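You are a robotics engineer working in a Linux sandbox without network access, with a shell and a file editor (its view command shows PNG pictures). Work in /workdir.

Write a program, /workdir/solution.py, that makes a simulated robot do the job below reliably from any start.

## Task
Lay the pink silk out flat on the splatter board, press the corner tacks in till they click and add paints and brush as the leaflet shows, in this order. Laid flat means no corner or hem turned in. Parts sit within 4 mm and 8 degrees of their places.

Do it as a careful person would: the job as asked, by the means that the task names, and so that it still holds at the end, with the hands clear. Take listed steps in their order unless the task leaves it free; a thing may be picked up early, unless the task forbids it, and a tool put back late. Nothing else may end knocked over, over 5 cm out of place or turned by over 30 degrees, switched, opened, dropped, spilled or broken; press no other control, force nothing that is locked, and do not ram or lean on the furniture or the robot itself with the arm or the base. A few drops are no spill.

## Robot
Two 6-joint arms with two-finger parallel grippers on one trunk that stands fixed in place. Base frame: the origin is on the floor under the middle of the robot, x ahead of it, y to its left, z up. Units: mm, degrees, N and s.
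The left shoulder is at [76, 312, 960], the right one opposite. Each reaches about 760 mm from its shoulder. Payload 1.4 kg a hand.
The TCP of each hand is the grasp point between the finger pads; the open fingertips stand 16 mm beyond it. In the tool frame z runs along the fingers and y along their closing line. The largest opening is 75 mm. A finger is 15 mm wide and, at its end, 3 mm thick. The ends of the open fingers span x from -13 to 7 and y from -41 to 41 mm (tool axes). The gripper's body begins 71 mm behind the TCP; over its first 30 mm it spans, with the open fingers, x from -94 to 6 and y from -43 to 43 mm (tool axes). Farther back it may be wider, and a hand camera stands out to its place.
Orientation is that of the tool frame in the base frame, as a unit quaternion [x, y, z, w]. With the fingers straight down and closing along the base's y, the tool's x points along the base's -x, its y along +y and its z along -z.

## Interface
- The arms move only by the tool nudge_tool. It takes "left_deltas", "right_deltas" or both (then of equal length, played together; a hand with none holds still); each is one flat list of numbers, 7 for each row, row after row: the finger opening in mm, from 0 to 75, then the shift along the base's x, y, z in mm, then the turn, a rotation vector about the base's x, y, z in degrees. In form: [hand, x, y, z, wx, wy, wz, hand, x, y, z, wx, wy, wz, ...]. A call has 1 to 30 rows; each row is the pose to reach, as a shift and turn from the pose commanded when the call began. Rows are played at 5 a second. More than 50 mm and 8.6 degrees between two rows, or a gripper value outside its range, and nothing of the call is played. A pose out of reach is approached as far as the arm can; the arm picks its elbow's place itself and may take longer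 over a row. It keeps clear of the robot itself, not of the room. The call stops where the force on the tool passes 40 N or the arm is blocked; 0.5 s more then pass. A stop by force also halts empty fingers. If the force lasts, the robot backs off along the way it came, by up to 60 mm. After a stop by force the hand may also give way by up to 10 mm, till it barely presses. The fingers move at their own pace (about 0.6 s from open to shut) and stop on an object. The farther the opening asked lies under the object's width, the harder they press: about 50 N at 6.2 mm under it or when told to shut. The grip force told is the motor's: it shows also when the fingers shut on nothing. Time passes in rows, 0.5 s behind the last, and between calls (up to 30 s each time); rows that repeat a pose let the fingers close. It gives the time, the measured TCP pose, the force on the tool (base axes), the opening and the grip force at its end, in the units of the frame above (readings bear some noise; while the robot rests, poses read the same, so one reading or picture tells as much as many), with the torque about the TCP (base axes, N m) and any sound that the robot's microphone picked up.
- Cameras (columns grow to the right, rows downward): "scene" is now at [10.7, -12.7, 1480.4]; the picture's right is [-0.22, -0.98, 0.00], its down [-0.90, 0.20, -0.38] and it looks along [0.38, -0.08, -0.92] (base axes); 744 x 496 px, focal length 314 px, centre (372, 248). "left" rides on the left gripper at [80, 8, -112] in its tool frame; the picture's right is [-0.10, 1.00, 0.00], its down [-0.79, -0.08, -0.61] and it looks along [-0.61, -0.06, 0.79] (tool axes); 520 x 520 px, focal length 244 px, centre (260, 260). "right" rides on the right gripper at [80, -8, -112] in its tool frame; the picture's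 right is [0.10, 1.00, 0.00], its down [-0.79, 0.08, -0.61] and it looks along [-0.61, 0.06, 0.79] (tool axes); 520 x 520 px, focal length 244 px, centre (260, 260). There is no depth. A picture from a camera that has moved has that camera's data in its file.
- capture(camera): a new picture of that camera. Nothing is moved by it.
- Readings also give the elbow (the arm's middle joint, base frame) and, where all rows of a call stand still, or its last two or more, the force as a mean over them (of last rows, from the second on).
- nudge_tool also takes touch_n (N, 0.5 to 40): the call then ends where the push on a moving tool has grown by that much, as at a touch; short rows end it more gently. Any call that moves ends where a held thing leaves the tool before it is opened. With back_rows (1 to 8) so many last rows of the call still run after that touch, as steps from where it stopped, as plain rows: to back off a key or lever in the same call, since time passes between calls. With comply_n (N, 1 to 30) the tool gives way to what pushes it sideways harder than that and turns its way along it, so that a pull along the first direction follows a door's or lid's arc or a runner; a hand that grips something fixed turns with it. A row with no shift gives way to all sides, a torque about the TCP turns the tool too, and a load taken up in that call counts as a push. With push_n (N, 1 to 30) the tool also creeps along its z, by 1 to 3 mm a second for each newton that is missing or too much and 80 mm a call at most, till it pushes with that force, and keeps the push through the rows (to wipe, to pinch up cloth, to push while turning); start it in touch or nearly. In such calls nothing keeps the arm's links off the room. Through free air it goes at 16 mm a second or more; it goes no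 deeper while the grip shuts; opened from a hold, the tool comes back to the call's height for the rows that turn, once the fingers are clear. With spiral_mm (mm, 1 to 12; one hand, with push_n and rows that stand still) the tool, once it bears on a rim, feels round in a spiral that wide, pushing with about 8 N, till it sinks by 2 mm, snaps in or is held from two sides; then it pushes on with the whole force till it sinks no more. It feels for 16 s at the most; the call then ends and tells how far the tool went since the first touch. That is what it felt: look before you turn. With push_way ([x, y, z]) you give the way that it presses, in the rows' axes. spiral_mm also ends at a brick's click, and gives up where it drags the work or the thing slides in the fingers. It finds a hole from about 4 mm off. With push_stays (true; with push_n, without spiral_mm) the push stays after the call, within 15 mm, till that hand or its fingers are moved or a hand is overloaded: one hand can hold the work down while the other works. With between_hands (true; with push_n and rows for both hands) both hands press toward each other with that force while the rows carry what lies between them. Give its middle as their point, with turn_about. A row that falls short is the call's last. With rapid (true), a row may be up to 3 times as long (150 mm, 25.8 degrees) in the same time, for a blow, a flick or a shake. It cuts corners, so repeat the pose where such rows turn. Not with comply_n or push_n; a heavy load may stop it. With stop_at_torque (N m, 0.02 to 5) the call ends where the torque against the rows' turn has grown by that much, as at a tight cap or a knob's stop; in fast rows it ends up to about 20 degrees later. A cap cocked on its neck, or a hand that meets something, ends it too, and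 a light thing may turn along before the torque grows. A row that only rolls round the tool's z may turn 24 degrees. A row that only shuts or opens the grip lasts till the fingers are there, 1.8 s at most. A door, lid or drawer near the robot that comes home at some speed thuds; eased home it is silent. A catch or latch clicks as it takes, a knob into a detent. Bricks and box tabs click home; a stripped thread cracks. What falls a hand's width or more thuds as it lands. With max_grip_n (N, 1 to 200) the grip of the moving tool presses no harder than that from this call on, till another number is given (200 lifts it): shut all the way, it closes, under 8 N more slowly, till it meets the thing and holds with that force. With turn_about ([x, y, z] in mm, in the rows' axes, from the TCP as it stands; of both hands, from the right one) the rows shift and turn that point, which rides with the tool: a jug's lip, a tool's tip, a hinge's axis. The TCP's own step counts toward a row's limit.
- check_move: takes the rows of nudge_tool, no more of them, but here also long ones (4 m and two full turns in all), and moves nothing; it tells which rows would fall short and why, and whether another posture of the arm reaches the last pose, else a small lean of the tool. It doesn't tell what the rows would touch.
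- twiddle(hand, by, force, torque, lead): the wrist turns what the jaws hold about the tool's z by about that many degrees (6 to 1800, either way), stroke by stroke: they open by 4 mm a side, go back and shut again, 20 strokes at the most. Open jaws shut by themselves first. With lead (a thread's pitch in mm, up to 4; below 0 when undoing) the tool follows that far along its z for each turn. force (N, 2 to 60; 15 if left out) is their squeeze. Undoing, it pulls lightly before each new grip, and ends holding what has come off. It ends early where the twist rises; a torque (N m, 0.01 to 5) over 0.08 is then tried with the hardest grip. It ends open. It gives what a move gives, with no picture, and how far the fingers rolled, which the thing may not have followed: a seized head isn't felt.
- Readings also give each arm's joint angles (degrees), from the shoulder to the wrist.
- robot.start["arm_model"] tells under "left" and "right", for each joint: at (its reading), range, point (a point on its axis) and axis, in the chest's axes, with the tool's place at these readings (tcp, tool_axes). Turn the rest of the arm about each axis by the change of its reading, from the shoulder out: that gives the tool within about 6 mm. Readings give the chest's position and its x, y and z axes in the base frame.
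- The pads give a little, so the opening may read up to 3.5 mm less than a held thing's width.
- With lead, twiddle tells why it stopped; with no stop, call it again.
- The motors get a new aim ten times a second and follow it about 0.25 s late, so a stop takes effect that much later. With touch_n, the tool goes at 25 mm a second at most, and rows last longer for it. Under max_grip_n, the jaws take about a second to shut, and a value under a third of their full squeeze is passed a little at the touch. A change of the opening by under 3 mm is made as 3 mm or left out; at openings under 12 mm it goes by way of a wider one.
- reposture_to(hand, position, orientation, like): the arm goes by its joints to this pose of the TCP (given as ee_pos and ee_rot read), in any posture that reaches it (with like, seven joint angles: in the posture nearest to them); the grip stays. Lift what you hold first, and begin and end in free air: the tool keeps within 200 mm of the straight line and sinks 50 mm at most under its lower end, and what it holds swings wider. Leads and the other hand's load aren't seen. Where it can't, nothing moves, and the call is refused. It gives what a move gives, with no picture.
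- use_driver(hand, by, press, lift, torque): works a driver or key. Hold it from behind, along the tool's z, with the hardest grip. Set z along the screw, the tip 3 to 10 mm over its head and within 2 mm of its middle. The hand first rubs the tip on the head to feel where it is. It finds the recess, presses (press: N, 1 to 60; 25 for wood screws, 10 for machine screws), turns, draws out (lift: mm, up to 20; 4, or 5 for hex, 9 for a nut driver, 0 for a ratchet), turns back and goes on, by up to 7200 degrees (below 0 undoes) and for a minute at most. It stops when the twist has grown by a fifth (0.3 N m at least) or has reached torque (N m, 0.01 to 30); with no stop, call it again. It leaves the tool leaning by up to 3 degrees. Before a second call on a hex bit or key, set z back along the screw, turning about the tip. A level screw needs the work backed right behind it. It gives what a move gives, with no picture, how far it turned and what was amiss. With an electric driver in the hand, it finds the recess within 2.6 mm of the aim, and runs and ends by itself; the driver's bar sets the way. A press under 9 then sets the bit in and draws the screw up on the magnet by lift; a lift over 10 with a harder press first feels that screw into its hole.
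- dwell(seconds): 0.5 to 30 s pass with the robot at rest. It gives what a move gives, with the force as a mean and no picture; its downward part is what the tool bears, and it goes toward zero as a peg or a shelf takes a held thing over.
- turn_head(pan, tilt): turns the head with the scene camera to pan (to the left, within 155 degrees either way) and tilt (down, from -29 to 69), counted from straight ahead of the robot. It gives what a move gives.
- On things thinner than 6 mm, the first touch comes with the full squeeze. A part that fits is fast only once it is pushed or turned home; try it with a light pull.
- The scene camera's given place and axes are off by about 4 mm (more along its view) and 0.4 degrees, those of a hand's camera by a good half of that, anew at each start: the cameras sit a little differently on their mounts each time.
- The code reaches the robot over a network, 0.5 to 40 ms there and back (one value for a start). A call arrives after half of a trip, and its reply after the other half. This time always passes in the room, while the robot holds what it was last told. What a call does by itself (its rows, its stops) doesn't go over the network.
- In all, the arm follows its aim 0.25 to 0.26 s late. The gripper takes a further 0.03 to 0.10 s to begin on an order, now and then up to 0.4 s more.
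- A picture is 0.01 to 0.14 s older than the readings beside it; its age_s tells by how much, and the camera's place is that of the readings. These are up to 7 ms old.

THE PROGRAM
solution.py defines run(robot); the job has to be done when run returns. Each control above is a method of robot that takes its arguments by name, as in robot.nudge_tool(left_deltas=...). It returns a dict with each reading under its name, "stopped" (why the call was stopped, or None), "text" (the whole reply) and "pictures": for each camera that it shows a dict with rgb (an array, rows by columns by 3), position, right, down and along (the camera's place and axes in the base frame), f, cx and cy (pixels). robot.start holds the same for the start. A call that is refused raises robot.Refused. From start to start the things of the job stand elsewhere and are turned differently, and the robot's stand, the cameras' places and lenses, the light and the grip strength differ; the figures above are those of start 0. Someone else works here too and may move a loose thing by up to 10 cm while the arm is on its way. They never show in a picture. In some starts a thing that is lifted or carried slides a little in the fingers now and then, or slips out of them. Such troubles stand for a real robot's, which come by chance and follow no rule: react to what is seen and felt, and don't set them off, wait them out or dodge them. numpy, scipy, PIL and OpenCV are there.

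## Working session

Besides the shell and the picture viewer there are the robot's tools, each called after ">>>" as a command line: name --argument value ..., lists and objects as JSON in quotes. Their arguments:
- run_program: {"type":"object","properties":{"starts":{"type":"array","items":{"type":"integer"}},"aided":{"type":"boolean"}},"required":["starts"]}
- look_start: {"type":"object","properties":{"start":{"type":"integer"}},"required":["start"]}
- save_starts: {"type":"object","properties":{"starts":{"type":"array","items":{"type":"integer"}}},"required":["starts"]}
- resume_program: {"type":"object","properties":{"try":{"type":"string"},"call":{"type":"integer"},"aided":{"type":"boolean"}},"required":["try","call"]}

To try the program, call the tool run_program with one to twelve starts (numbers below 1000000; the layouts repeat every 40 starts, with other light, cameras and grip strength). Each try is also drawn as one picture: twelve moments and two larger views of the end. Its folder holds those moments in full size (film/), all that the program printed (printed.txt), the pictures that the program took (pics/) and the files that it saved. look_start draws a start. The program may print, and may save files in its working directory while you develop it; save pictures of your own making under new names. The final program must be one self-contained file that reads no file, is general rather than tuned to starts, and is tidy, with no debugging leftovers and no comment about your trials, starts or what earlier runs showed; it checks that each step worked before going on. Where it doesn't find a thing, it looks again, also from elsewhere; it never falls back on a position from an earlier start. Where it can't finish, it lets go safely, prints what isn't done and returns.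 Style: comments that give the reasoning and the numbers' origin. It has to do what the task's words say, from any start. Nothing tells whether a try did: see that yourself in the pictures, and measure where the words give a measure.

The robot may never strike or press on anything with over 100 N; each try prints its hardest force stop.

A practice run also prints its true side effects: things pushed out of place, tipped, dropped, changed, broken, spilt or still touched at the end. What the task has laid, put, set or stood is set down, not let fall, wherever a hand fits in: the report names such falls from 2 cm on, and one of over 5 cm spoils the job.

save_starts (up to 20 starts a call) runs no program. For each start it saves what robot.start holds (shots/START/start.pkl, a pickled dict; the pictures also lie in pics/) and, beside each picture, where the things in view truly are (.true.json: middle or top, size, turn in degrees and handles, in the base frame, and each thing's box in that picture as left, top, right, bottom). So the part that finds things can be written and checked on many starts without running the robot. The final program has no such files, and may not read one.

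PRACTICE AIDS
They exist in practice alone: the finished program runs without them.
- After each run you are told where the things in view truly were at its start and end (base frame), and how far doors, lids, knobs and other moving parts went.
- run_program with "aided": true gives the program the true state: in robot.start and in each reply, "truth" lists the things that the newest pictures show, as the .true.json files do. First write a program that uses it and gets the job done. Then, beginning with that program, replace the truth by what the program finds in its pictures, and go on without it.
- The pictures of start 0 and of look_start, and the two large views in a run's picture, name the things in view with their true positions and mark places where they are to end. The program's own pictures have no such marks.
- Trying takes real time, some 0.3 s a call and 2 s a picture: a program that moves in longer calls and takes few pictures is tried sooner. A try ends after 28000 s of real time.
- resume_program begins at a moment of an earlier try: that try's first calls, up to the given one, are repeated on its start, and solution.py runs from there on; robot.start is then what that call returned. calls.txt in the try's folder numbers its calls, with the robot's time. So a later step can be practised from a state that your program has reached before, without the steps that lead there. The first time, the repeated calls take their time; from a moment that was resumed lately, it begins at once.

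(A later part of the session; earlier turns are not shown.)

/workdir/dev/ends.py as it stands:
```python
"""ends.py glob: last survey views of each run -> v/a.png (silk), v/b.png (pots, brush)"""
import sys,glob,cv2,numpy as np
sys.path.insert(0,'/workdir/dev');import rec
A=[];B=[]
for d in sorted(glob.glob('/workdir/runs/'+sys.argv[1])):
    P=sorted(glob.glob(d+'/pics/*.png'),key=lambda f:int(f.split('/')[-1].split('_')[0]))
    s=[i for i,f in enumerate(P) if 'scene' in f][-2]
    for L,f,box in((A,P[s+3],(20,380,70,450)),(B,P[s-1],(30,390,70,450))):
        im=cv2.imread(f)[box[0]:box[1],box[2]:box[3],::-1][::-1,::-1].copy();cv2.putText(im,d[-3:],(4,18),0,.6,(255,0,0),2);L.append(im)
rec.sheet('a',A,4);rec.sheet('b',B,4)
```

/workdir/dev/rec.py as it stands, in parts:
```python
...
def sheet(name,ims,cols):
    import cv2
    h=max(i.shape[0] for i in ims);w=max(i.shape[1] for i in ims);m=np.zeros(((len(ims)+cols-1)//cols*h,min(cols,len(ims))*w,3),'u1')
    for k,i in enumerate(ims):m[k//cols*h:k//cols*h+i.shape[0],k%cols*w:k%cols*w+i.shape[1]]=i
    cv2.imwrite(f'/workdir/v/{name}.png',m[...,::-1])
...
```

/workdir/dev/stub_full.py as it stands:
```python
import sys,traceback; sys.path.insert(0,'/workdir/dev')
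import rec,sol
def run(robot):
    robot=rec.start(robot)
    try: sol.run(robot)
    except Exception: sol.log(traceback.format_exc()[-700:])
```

View /workdir/v/a.png

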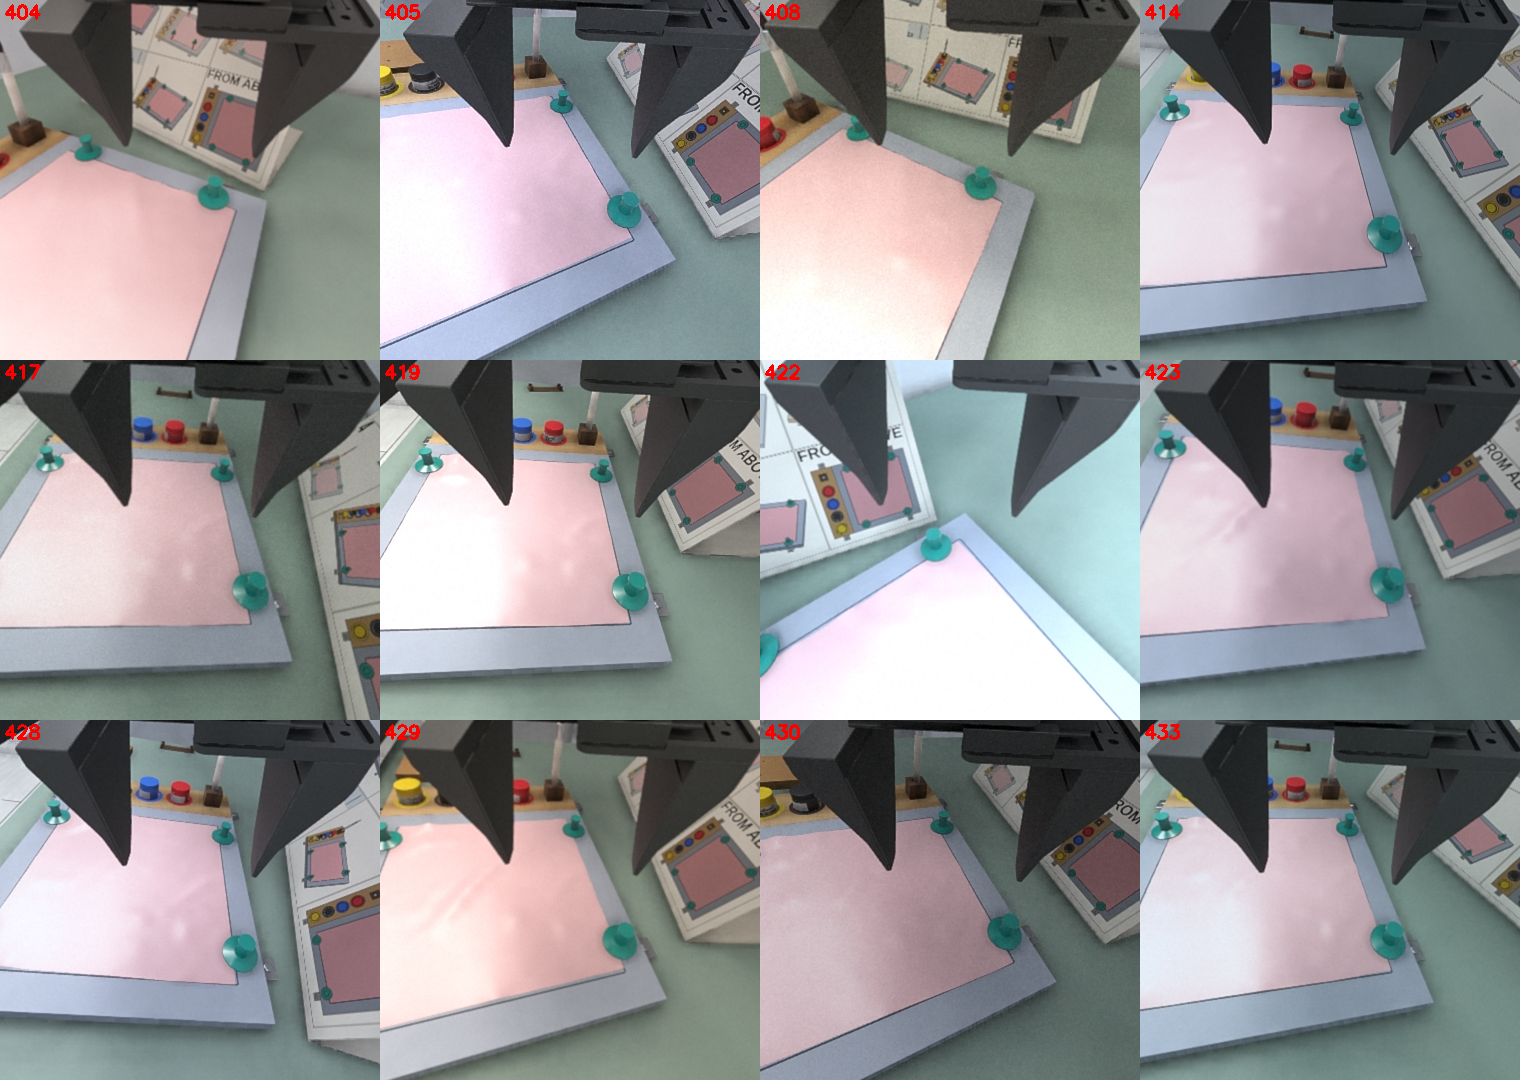

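View /workdir/v/b.png

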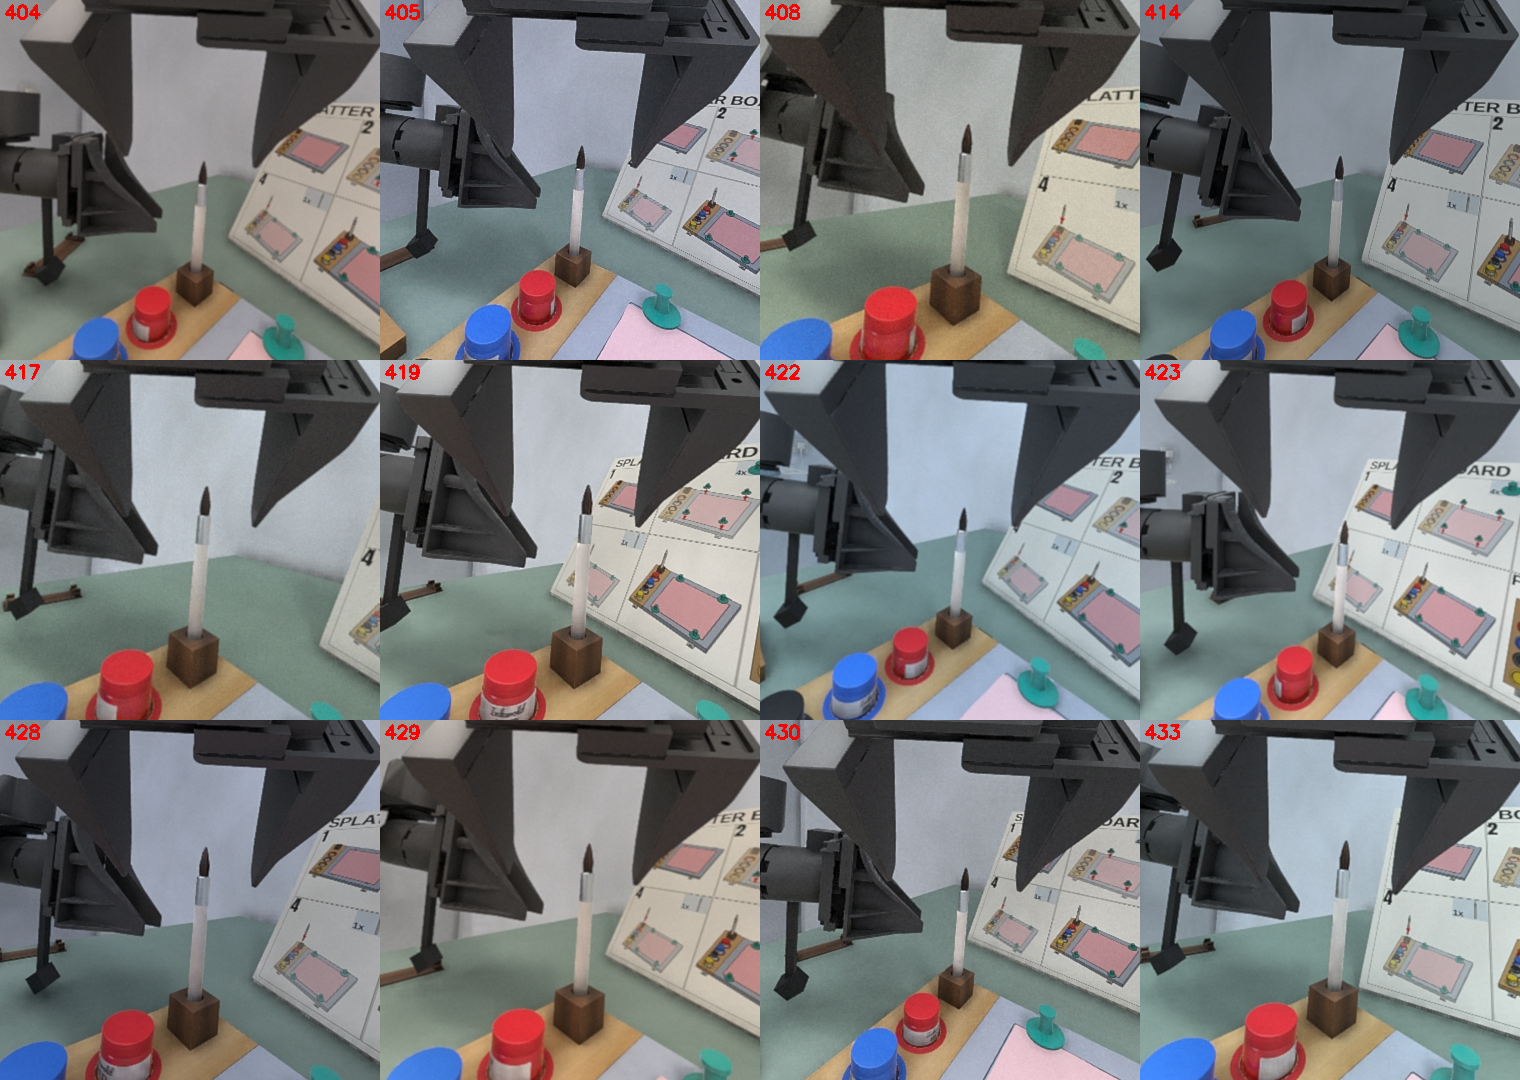

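```bash
cd /workdir; sed -i 's/P\[s+3\]/P[s+int(sys.argv[2])]/' dev/ends.py; python3 dev/ends.py '043*' 1; for r in runs/043*; do echo -n "$r: "; awk '{$1="";$2="";print}' $r/calls.txt | sort | uniq -c | grep -v 's capture$\|s nudge_tool$\|turn_head' | tr '\n' ' '; ls $r/pics | grep 'scene.png' | sort -n | cut -d_ -f1 | tail -8 | tr '\n' ' '; echo; done; sed -n 1,40p solution.py
```

```text
runs/043_start404:      21   s check_move 183 196 359 385 652 678 778 799 
runs/043_start405:      18   s check_move 102 116 131 148 149 163 594 616 
runs/043_start408:      22   s check_move 202 215 462 488 580 606 878 899 
runs/043_start414:      24   s check_move 400 426 614 640 727 752 844 865 
runs/043_start417:      18   s check_move 153 169 184 200 201 214 624 647 
runs/043_start419:      18   s check_move 104 121 137 154 155 168 584 606 
runs/043_start422:      26   s check_move 138 157 158 171 381 407 855 876 
runs/043_start423:      20   s check_move 269 303 339 374 395 407 893 914 
runs/043_start428:      18   s check_move 066 083 100 117 118 132 558 581 
runs/043_start429:      18   s check_move 416 417 453 489 510 522 974 995 
runs/043_start430:      20   s check_move 121 140 157 174 175 188 664 685 
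runs/043_start433:      27   s check_move 164 179 195 211 212 225 626 647 
"""Set up the splatter board: silk, tacks, paints and brush, in that order.

All places are in the board's frame: origin in the middle of the drawn square,
x away from the robot, y toward the wooden strip, z up. Units: mm, degrees, N.
"""
from contextlib import suppress
from copy import copy

import cv2
import numpy as np
from scipy.spatial.transform import Rotation

UP = np.array([0.0, 0.0, 1.0])
HANDS = ("left", "right")


class Trouble(Exception):
    """A step did not work out; whoever catches it tries again or gives up."""


# ---------------------------------------------------------------- geometry

def vec(*values):
    return np.array(values, float)


def norm(v):
    return np.linalg.norm(v, axis=-1)


def unit(v):
    return v / (norm(v)[..., None] + 1e-12)


def sin(degrees):
    return np.sin(np.radians(degrees))


def cos(degrees):
    return np.cos(np.radians(degrees))
```

View /workdir/v/a.png

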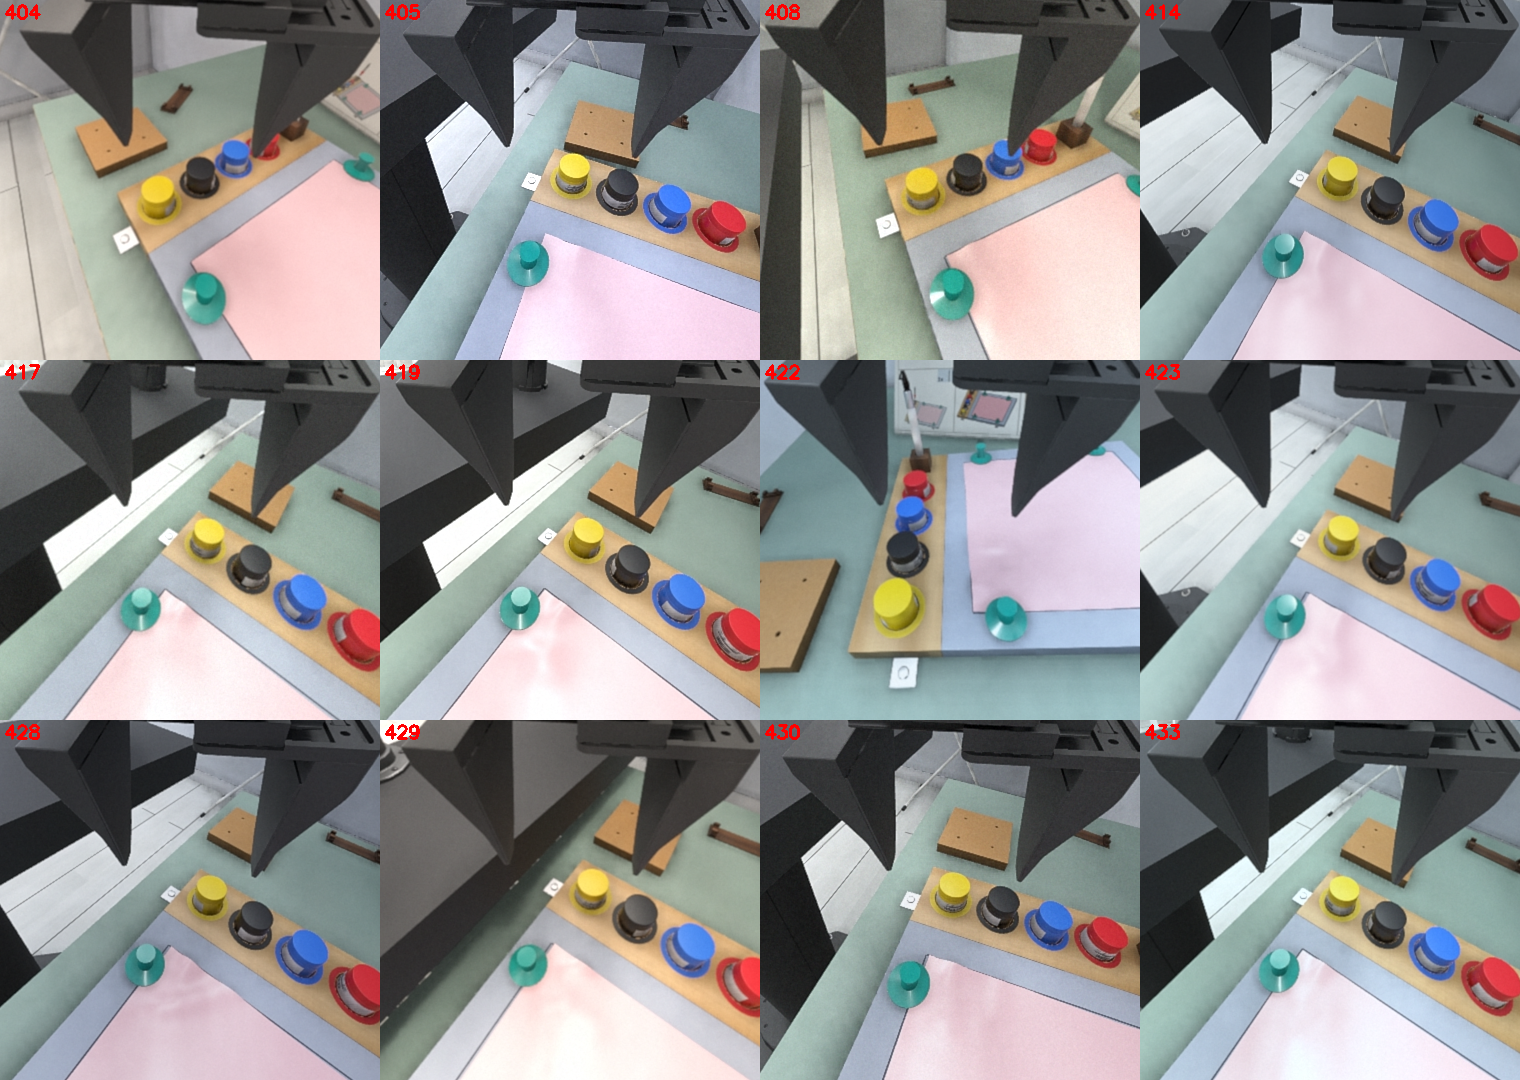

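```bash
cd /workdir; ls runs/043_start414/pics | grep 'scene.png' | sort -n | cut -d_ -f1 | tr '\n' ' '; cat > dev/before.py <<'EOF'
"""before.py run:n ... : the last 5 pictures before scene picture n, and that picture"""
import sys,glob,cv2,numpy as np
sys.path.insert(0,'/workdir/dev');import rec
A=[]
for a in sys.argv[2:]:
    d,n=a.split(':');P=sorted(glob.glob(f'/workdir/runs/{d}/pics/*.png'),key=lambda f:int(f.split('/')[-1].split('_')[0]))
    s=[i for i,f in enumerate(P) if f'/{n}_' in f][0]
    for f in P[s-4:s+1]:
        im=cv2.imread(f)[...,::-1]
        im=(im[90:310,200:470] if 'scene' in f else im[20:420,60:460][::-1,::-1]).copy();im=cv2.resize(im,(int(290*im.shape[1]/im.shape[0]),290))
        cv2.putText(im,d[-3:]+' '+f.split('/')[-1][:-4],(4,18),0,.55,(255,0,0),2);A.append(im)
rec.sheet(sys.argv[1],A,5)
EOF
python3 dev/before.py a 043_start404:359 043_start404:652 043_start408:462 043_start408:580; python3 dev/before.py b 043_start414:400 043_start414:614 043_start414:727 043_start422:381
```

```text
000 005 006 041 068 087 101 115 129 144 160 178 179 192 400 426 614 640 727 752 844 865 
```

View /workdir/v/a.png

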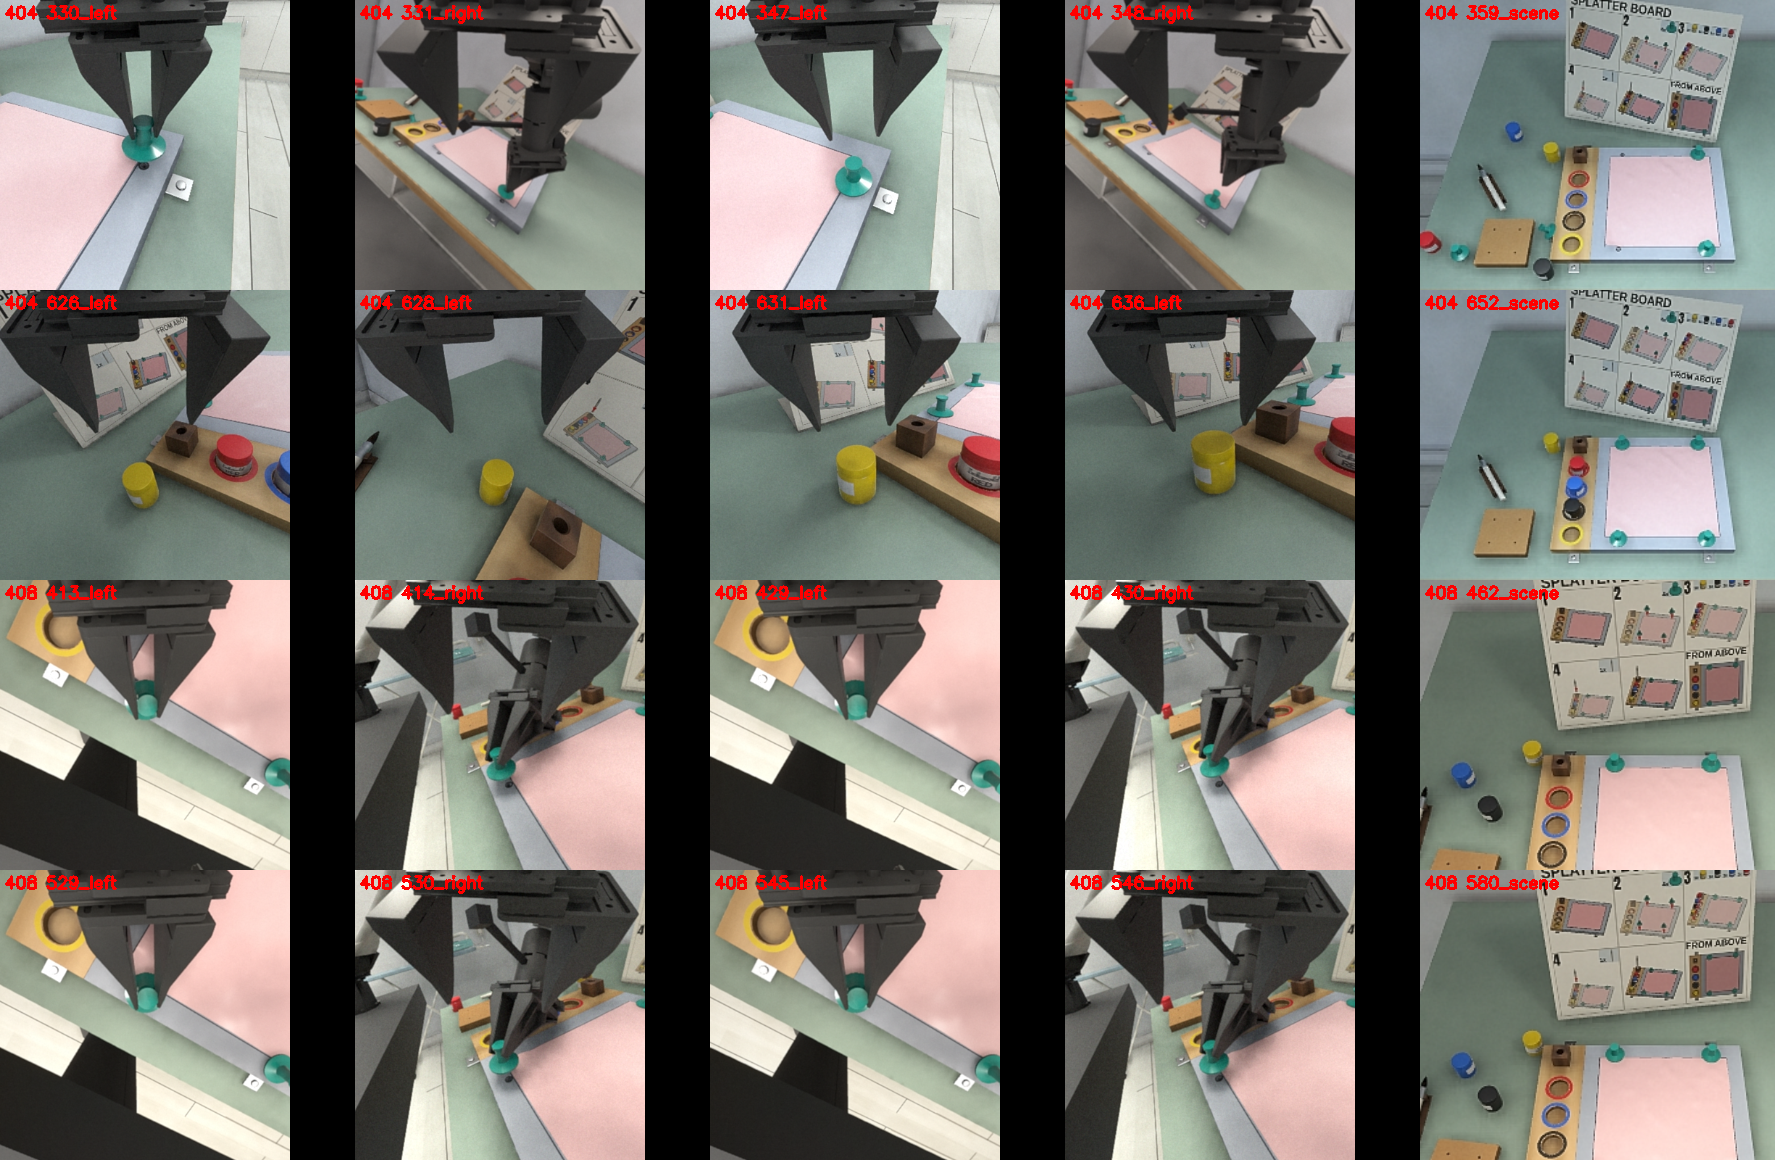

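View /workdir/v/b.png

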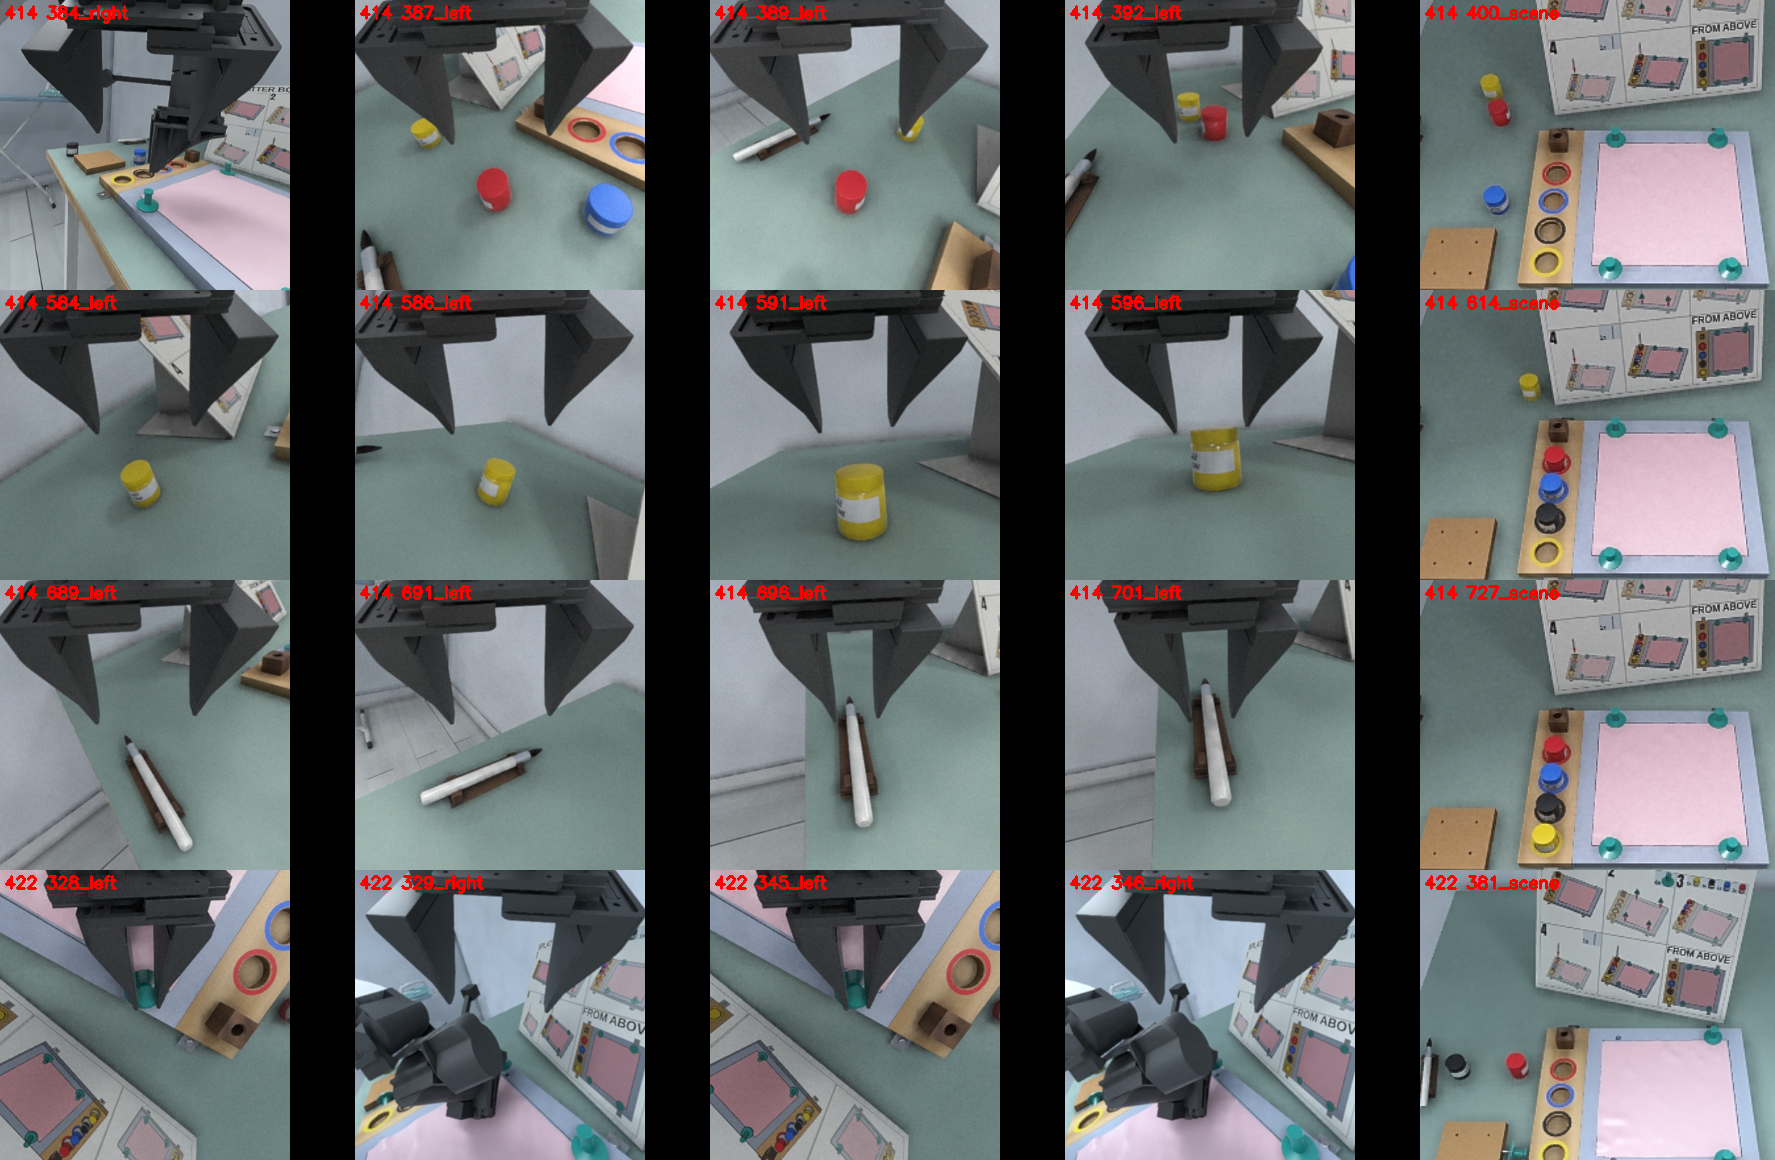

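```bash
cd /workdir
cp dev/stub_full.py solution.py
```

```text
(no output)
```

>>> run_program --starts '[404,408,414,422,487,518,492,515]' --aided true

```text
start 404: the program ran to its end; ended at 1025 s after 745 calls; force stops 0; side effects: none; picture: runs/044_start404/film.png
truly, at the start (base frame, mm): pink silk middle [463.0, -341.0, 757.0], its own corners [[489.0, -279.0, 740.0], [502.0, -408.0, 740.0], [393.0, -440.0, 740.0], [397.0, -228.0, 742.0]], 43% lying open; splatter board top [500.0, -40.0, 760.0], turned -90.0 degrees; red paint pot middle [385.0, 466.0, 760.0], turned -139.0 degrees; blue paint pot middle [707.0, 342.0, 760.0], turned 48.0 degrees; black paint pot middle [322.0, 208.0, 760.0], turned 175.0 degrees; yellow paint pot middle [637.0, 233.0, 760.0], turned 97.0 degrees; white splatter brush middle [539.0, 371.0, 754.0], turned -56.0 degrees; silk tack middle [500.0, 276.0, 759.0], turned 62.0 degrees; silk tack middle [674.0, 442.0, 759.0], turned -114.0 degrees; silk tack middle [363.0, 397.0, 759.0], turned -126.0 degrees; silk tack middle [416.0, 214.0, 757.0], turned -156.0 degrees; tack block middle [390.0, 305.0, 749.0], turned -90.0 degrees; brush rest middle [533.0, 368.0, 747.0], turned -56.0 degrees
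truly, at the end (base frame, mm): pink silk middle [501.0, -40.0, 761.0], its own corners [[625.0, 84.0, 760.0], [625.0, -164.0, 760.0], [378.0, -163.0, 760.0], [377.0, 84.0, 762.0]], 100% lying open; splatter board top [500.0, -40.0, 760.0], turned -90.0 degrees; red paint pot middle [555.0, 158.0, 769.0], turned -171.0 degrees; blue paint pot middle [497.0, 158.0, 769.0], turned 32.0 degrees; black paint pot middle [438.0, 158.0, 769.0], turned -129.0 degrees; yellow paint pot middle [380.0, 158.0, 769.0], turned 137.0 degrees; white splatter brush middle [618.0, 158.0, 841.0], turned -106.0 degrees; silk tack middle [631.0, -135.0, 768.0], turned 2.0 degrees; silk tack middle [369.0, -135.0, 768.0], turned 166.0 degrees; silk tack middle [631.0, 55.0, 768.0], turned 147.0 degrees; silk tack middle [369.0, 55.0, 768.0], turned -96.0 degrees; tack block middle [390.0, 305.0, 749.0], turned -90.0 degrees; brush rest middle [532.0, 369.0, 747.0], turned -55.0 degrees

start 408: the program ran to its end; ended at 897 s after 649 calls; force stops 0; side effects: none; picture: runs/044_start408/film.png
truly, at the start (base frame, mm): pink silk middle [363.0, -341.0, 757.0], its own corners [[389.0, -279.0, 740.0], [402.0, -409.0, 740.0], [293.0, -441.0, 740.0], [297.0, -228.0, 742.0]], 43% lying open; splatter board top [400.0, -40.0, 760.0], turned -90.0 degrees; red paint pot middle [242.0, 426.0, 760.0], turned -167.0 degrees; blue paint pot middle [504.0, 349.0, 760.0], turned 61.0 degrees; black paint pot middle [430.0, 283.0, 760.0], turned 164.0 degrees; yellow paint pot middle [558.0, 220.0, 760.0], turned -23.0 degrees; white splatter brush middle [403.0, 418.0, 754.0], turned -89.0 degrees; silk tack middle [354.0, 213.0, 757.0], turned -54.0 degrees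; silk tack middle [408.0, 357.0, 759.0], turned -134.0 degrees; silk tack middle [227.0, 365.0, 756.0], turned -20.0 degrees; silk tack middle [482.0, 477.0, 759.0], turned -93.0 degrees; tack block middle [290.0, 313.0, 749.0], turned -96.0 degrees; brush rest middle [397.0, 419.0, 747.0], turned -89.0 degrees
truly, at the end (base frame, mm): pink silk middle [400.0, -40.0, 761.0], its own corners [[522.0, 84.0, 760.0], [524.0, -164.0, 760.0], [276.0, -164.0, 760.0], [277.0, 84.0, 762.0]], 100% lying open; splatter board top [400.0, -40.0, 760.0], turned -90.0 degrees; red paint pot middle [454.0, 159.0, 769.0], turned -136.0 degrees; blue paint pot middle [397.0, 158.0, 769.0], turned 91.0 degrees; black paint pot middle [338.0, 158.0, 769.0], turned 159.0 degrees; yellow paint pot middle [281.0, 158.0, 769.0], turned -88.0 degrees; white splatter brush middle [517.0, 158.0, 841.0], turned -141.0 degrees; silk tack middle [531.0, 55.0, 768.0], turned -50.0 degrees; silk tack middle [269.0, -135.0, 768.0], turned 156.0 degrees; silk tack middle [269.0, 55.0, 768.0], turned 19.0 degrees; silk tack middle [531.0, -135.0, 768.0], turned -169.0 degrees; tack block middle [290.0, 313.0, 749.0], turned -96.0 degrees; brush rest middle [397.0, 417.0, 747.0], turned -90.0 degrees

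start 414: the program ran to its end; ended at 1084 s after 774 calls; force stops 0; side effects: none; picture: runs/044_start414/film.png
truly, at the start (base frame, mm): pink silk middle [463.0, -341.0, 757.0], its own corners [[489.0, -279.0, 740.0], [502.0, -408.0, 740.0], [393.0, -440.0, 740.0], [397.0, -228.0, 742.0]], 43% lying open; splatter board top [500.0, -40.0, 760.0], turned -90.0 degrees; red paint pot middle [601.0, 309.0, 760.0], turned 91.0 degrees; blue paint pot middle [497.0, 256.0, 760.0], turned -94.0 degrees; black paint pot middle [344.0, 407.0, 760.0], turned -92.0 degrees; yellow paint pot middle [764.0, 307.0, 760.0], turned -173.0 degrees; white splatter brush middle [615.0, 446.0, 754.0], turned -98.0 degrees; silk tack middle [434.0, 456.0, 759.0], turned -18.0 degrees; silk tack middle [495.0, 317.0, 759.0], turned -31.0 degrees; silk tack middle [400.0, 214.0, 757.0], turned -107.0 degrees; silk tack middle [305.0, 319.0, 759.0], turned -85.0 degrees; tack block middle [390.0, 305.0, 749.0], turned -90.0 degrees
truly, at the end (base frame, mm): pink silk middle [501.0, -40.0, 761.0], its own corners [[625.0, 85.0, 760.0], [625.0, -162.0, 760.0], [377.0, -164.0, 760.0], [377.0, 85.0, 761.0]], 100% lying open; splatter board top [500.0, -40.0, 760.0], turned -90.0 degrees; red paint pot middle [554.0, 158.0, 769.0], turned 100.0 degrees; blue paint pot middle [496.0, 158.0, 769.0], turned -88.0 degrees; black paint pot middle [438.0, 158.0, 769.0], turned -172.0 degrees; yellow paint pot middle [381.0, 158.0, 769.0], turned -173.0 degrees; white splatter brush middle [618.0, 158.0, 841.0], turned -120.0 degrees; silk tack middle [369.0, -135.0, 768.0], turned -101.0 degrees; silk tack middle [631.0, 55.0, 768.0], turned -51.0 degrees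; silk tack middle [369.0, 55.0, 768.0], turned -50.0 degrees; silk tack middle [631.0, -135.0, 768.0], turned -124.0 degrees; tack block middle [390.0, 305.0, 749.0], turned -90.0 degrees

start 422: the program ran to its end; ended at 1620 s after 1034 calls; force stops 0; side effects: none; picture: runs/044_start422/film.png
truly, at the start (base frame, mm): pink silk middle [413.0, -341.0, 757.0], its own corners [[439.0, -279.0, 740.0], [452.0, -409.0, 740.0], [343.0, -441.0, 740.0], [347.0, -228.0, 742.0]], 43% lying open; splatter board top [450.0, -40.0, 760.0], turned -90.0 degrees; red paint pot middle [513.0, 247.0, 760.0], turned 67.0 degrees; blue paint pot middle [383.0, 474.0, 760.0], turned 56.0 degrees; black paint pot middle [510.0, 361.0, 760.0], turned 5.0 degrees; yellow paint pot middle [318.0, 438.0, 760.0], turned 169.0 degrees; white splatter brush middle [506.0, 423.0, 754.0], turned -80.0 degrees; silk tack middle [255.0, 385.0, 759.0], turned 93.0 degrees; silk tack middle [270.0, 267.0, 756.0], turned -21.0 degrees; silk tack middle [335.0, 228.0, 755.0], turned -15.0 degrees; silk tack middle [451.0, 274.0, 759.0], turned 94.0 degrees; tack block middle [340.0, 305.0, 749.0], turned -90.0 degrees; brush rest middle [500.0, 422.0, 747.0], turned -80.0 degrees
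truly, at the end (base frame, mm): pink silk middle [450.0, -40.0, 761.0], its own corners [[573.0, 84.0, 760.0], [573.0, -164.0, 760.0], [325.0, -162.0, 760.0], [328.0, 85.0, 763.0]], 100% lying open; splatter board top [450.0, -40.0, 760.0], turned -90.0 degrees; red paint pot middle [505.0, 158.0, 769.0], turned 72.0 degrees; blue paint pot middle [447.0, 158.0, 769.0], turned 26.0 degrees; black paint pot middle [389.0, 157.0, 769.0], turned -16.0 degrees; yellow paint pot middle [331.0, 159.0, 769.0], turned 125.0 degrees; white splatter brush middle [568.0, 158.0, 841.0], turned -124.0 degrees; silk tack middle [319.0, -135.0, 768.0], turned -66.0 degrees; silk tack middle [581.0, 55.0, 768.0], turned -111.0 degrees; silk tack middle [319.0, 55.0, 768.0], turned 140.0 degrees; silk tack middle [581.0, -135.0, 768.0], turned 114.0 degrees; tack block middle [340.0, 305.0, 749.0], turned -90.0 degrees; brush rest middle [500.0, 422.0, 747.0], turned -80.0 degrees

start 487: the program ran to its end; ended at 1584 s after 1002 calls; force stops 0; side effects: none; picture: runs/044_start487/film.png
truly, at the start (base frame, mm): pink silk middle [413.0, -491.0, 757.0], its own corners [[439.0, -429.0, 740.0], [452.0, -559.0, 740.0], [343.0, -591.0, 740.0], [347.0, -378.0, 742.0]], 43% lying open; splatter board top [450.0, -190.0, 760.0], turned -90.0 degrees; red paint pot middle [521.0, 207.0, 760.0], turned -79.0 degrees; blue paint pot middle [492.0, 114.0, 760.0], turned 16.0 degrees; black paint pot middle [270.0, 56.0, 760.0], turned -13.0 degrees; yellow paint pot middle [615.0, 83.0, 760.0], turned 11.0 degrees; white splatter brush middle [422.0, 305.0, 754.0], turned -101.0 degrees; silk tack middle [355.0, 233.0, 756.0], turned -30.0 degrees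; silk tack middle [304.0, 296.0, 759.0], turned -80.0 degrees; silk tack middle [417.0, 92.0, 759.0], turned -153.0 degrees; silk tack middle [731.0, 152.0, 759.0], turned 58.0 degrees; brush rest middle [416.0, 307.0, 747.0], turned -101.0 degrees; tack block middle [340.0, 155.0, 749.0], turned -90.0 degrees
truly, at the end (base frame, mm): pink silk middle [450.0, -189.0, 761.0], its own corners [[573.0, -66.0, 760.0], [573.0, -313.0, 760.0], [325.0, -312.0, 760.0], [329.0, -64.0, 761.0]], 100% lying open; splatter board top [450.0, -190.0, 760.0], turned -90.0 degrees; red paint pot middle [505.0, 8.0, 769.0], turned -59.0 degrees; blue paint pot middle [446.0, 8.0, 769.0], turned 51.0 degrees; black paint pot middle [388.0, 8.0, 769.0], turned 52.0 degrees; yellow paint pot middle [331.0, 8.0, 769.0], turned 16.0 degrees; white splatter brush middle [567.0, 8.0, 841.0], turned -124.0 degrees; silk tack middle [319.0, -285.0, 768.0], turned 179.0 degrees; silk tack middle [581.0, -95.0, 768.0], turned -174.0 degrees; silk tack middle [319.0, -95.0, 768.0], turned -170.0 degrees; silk tack middle [581.0, -285.0, 768.0], turned -57.0 degrees; brush rest middle [416.0, 307.0, 747.0], turned -101.0 degrees; tack block middle [340.0, 155.0, 749.0], turned -90.0 degrees

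start 518: the program ran to its end; ended at 908 s after 685 calls; force stops 0; side effects: none; picture: runs/044_start518/film.png
truly, at the start (base frame, mm): pink silk middle [463.0, -441.0, 757.0], its own corners [[489.0, -379.0, 740.0], [502.0, -508.0, 740.0], [393.0, -540.0, 740.0], [397.0, -328.0, 742.0]], 43% lying open; splatter board top [500.0, -140.0, 760.0], turned -90.0 degrees; red paint pot middle [353.0, 331.0, 760.0], turned -125.0 degrees; blue paint pot middle [481.0, 233.0, 760.0], turned 65.0 degrees; black paint pot middle [542.0, 234.0, 760.0], turned -26.0 degrees; yellow paint pot middle [763.0, 194.0, 760.0], turned 94.0 degrees; white splatter brush middle [568.0, 311.0, 754.0], turned -95.0 degrees; silk tack middle [461.0, 124.0, 756.0], turned 0.0 degrees; silk tack middle [607.0, 226.0, 759.0], turned 18.0 degrees; silk tack middle [354.0, 129.0, 759.0], turned -67.0 degrees; silk tack middle [549.0, 128.0, 756.0], turned -134.0 degrees; tack block middle [390.0, 205.0, 749.0], turned -90.0 degrees; brush rest middle [562.0, 313.0, 747.0], turned -95.0 degrees
truly, at the end (base frame, mm): pink silk middle [499.0, -140.0, 761.0], its own corners [[623.0, -15.0, 760.0], [623.0, -263.0, 760.0], [376.0, -264.0, 760.0], [377.0, -16.0, 761.0]], 100% lying open; splatter board top [500.0, -140.0, 760.0], turned -90.0 degrees; red paint pot middle [556.0, 58.0, 769.0], turned -144.0 degrees; blue paint pot middle [496.0, 59.0, 769.0], turned 64.0 degrees; black paint pot middle [440.0, 58.0, 769.0], turned -22.0 degrees; yellow paint pot middle [380.0, 59.0, 769.0], turned 98.0 degrees; white splatter brush middle [619.0, 58.0, 841.0], turned -123.0 degrees; silk tack middle [369.0, -45.0, 768.0], turned -4.0 degrees; silk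 tack middle [369.0, -235.0, 768.0], turned -39.0 degrees; silk tack middle [631.0, -235.0, 768.0], turned -153.0 degrees; silk tack middle [631.0, -45.0, 768.0], turned 180.0 degrees; tack block middle [390.0, 205.0, 749.0], turned -90.0 degrees

start 492: the program ran to its end; ended at 778 s after 592 calls; force stops 0; side effects: none; picture: runs/044_start492/film.png
truly, at the start (base frame, mm): pink silk middle [463.0, -441.0, 757.0], its own corners [[489.0, -379.0, 740.0], [502.0, -509.0, 740.0], [393.0, -541.0, 740.0], [397.0, -328.0, 742.0]], 43% lying open; splatter board top [500.0, -140.0, 760.0], turned -90.0 degrees; red paint pot middle [622.0, 306.0, 760.0], turned 94.0 degrees; blue paint pot middle [316.0, 121.0, 760.0], turned -34.0 degrees; black paint pot middle [433.0, 364.0, 760.0], turned 91.0 degrees; yellow paint pot middle [567.0, 237.0, 760.0], turned 38.0 degrees; white splatter brush middle [494.0, 309.0, 754.0], turned -82.0 degrees; silk tack middle [337.0, 248.0, 759.0], turned -42.0 degrees; silk tack middle [370.0, 325.0, 759.0], turned 2.0 degrees; silk tack middle [480.0, 145.0, 757.0], turned 155.0 degrees; silk tack middle [618.0, 158.0, 759.0], turned 106.0 degrees; tack block middle [443.0, 208.0, 749.0], turned -83.0 degrees; brush rest middle [488.0, 308.0, 747.0], turned -82.0 degrees
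truly, at the end (base frame, mm): pink silk middle [500.0, -140.0, 760.0], its own corners [[623.0, -16.0, 760.0], [624.0, -265.0, 760.0], [376.0, -263.0, 760.0], [377.0, -14.0, 761.0]], 100% lying open; splatter board top [500.0, -140.0, 760.0], turned -90.0 degrees; red paint pot middle [554.0, 58.0, 769.0], turned 79.0 degrees; blue paint pot middle [497.0, 59.0, 769.0], turned -4.0 degrees; black paint pot middle [439.0, 58.0, 769.0], turned 146.0 degrees; yellow paint pot middle [380.0, 58.0, 769.0], turned 63.0 degrees; white splatter brush middle [617.0, 57.0, 841.0], turned -146.0 degrees; silk tack middle [631.0, -235.0, 768.0], turned -88.0 degrees; silk tack middle [369.0, -45.0, 768.0], turned -63.0 degrees; silk tack middle [631.0, -45.0, 768.0], turned -157.0 degrees; silk tack middle [369.0, -235.0, 768.0], turned 62.0 degrees; brush rest middle [488.0, 308.0, 747.0], turned -83.0 degrees; tack block middle [443.0, 209.0, 749.0], turned -83.0 degrees

start 515: the program ran to its end; ended at 1267 s after 779 calls; force stops 1, the hardest at 40 N; side effects: tack on the floor; tack does not stay where it was left; picture: runs/044_start515/film.png
truly, at the start (base frame, mm): pink silk middle [313.0, -341.0, 757.0], its own corners [[339.0, -279.0, 740.0], [352.0, -409.0, 740.0], [243.0, -441.0, 740.0], [247.0, -228.0, 742.0]], 43% lying open; splatter board top [350.0, -40.0, 760.0], turned -90.0 degrees; red paint pot middle [375.0, 296.0, 760.0], turned 99.0 degrees; blue paint pot middle [524.0, 359.0, 760.0], turned -112.0 degrees; black paint pot middle [180.0, 433.0, 760.0], turned 143.0 degrees; yellow paint pot middle [461.0, 272.0, 760.0], turned -41.0 degrees; white splatter brush middle [432.0, 416.0, 754.0], turned -95.0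 degrees; silk tack middle [332.0, 221.0, 759.0], turned -142.0 degrees; silk tack middle [335.0, 365.0, 759.0], turned 1.0 degrees; silk tack middle [184.0, 204.0, 758.0], turned -93.0 degrees; silk tack middle [258.0, 429.0, 759.0], turned -44.0 degrees; tack block middle [240.0, 305.0, 749.0], turned -90.0 degrees; brush rest middle [426.0, 417.0, 747.0], turned -95.0 degrees
truly, at the end (base frame, mm): pink silk middle [350.0, -40.0, 761.0], its own corners [[475.0, 83.0, 760.0], [473.0, -165.0, 760.0], [225.0, -162.0, 760.0], [227.0, 84.0, 767.0]], 100% lying open; splatter board top [350.0, -40.0, 760.0], turned -90.0 degrees; red paint pot middle [375.0, 296.0, 760.0], turned 99.0 degrees; blue paint pot middle [524.0, 359.0, 760.0], turned -112.0 degrees; black paint pot middle [180.0, 433.0, 760.0], turned 143.0 degrees; yellow paint pot middle [461.0, 272.0, 760.0], turned -41.0 degrees; white splatter brush middle [432.0, 416.0, 754.0], turned -95.0 degrees; silk tack middle [481.0, -135.0, 768.0], turned 168.0 degrees; silk tack middle [219.0, -135.0, 768.0], turned -31.0 degrees; silk tack middle [481.0, 55.0, 768.0], turned -113.0 degrees; tack block middle [240.0, 305.0, 749.0], turned -90.0 degrees; brush rest middle [426.0, 417.0, 747.0], turned -95.0 degrees
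```

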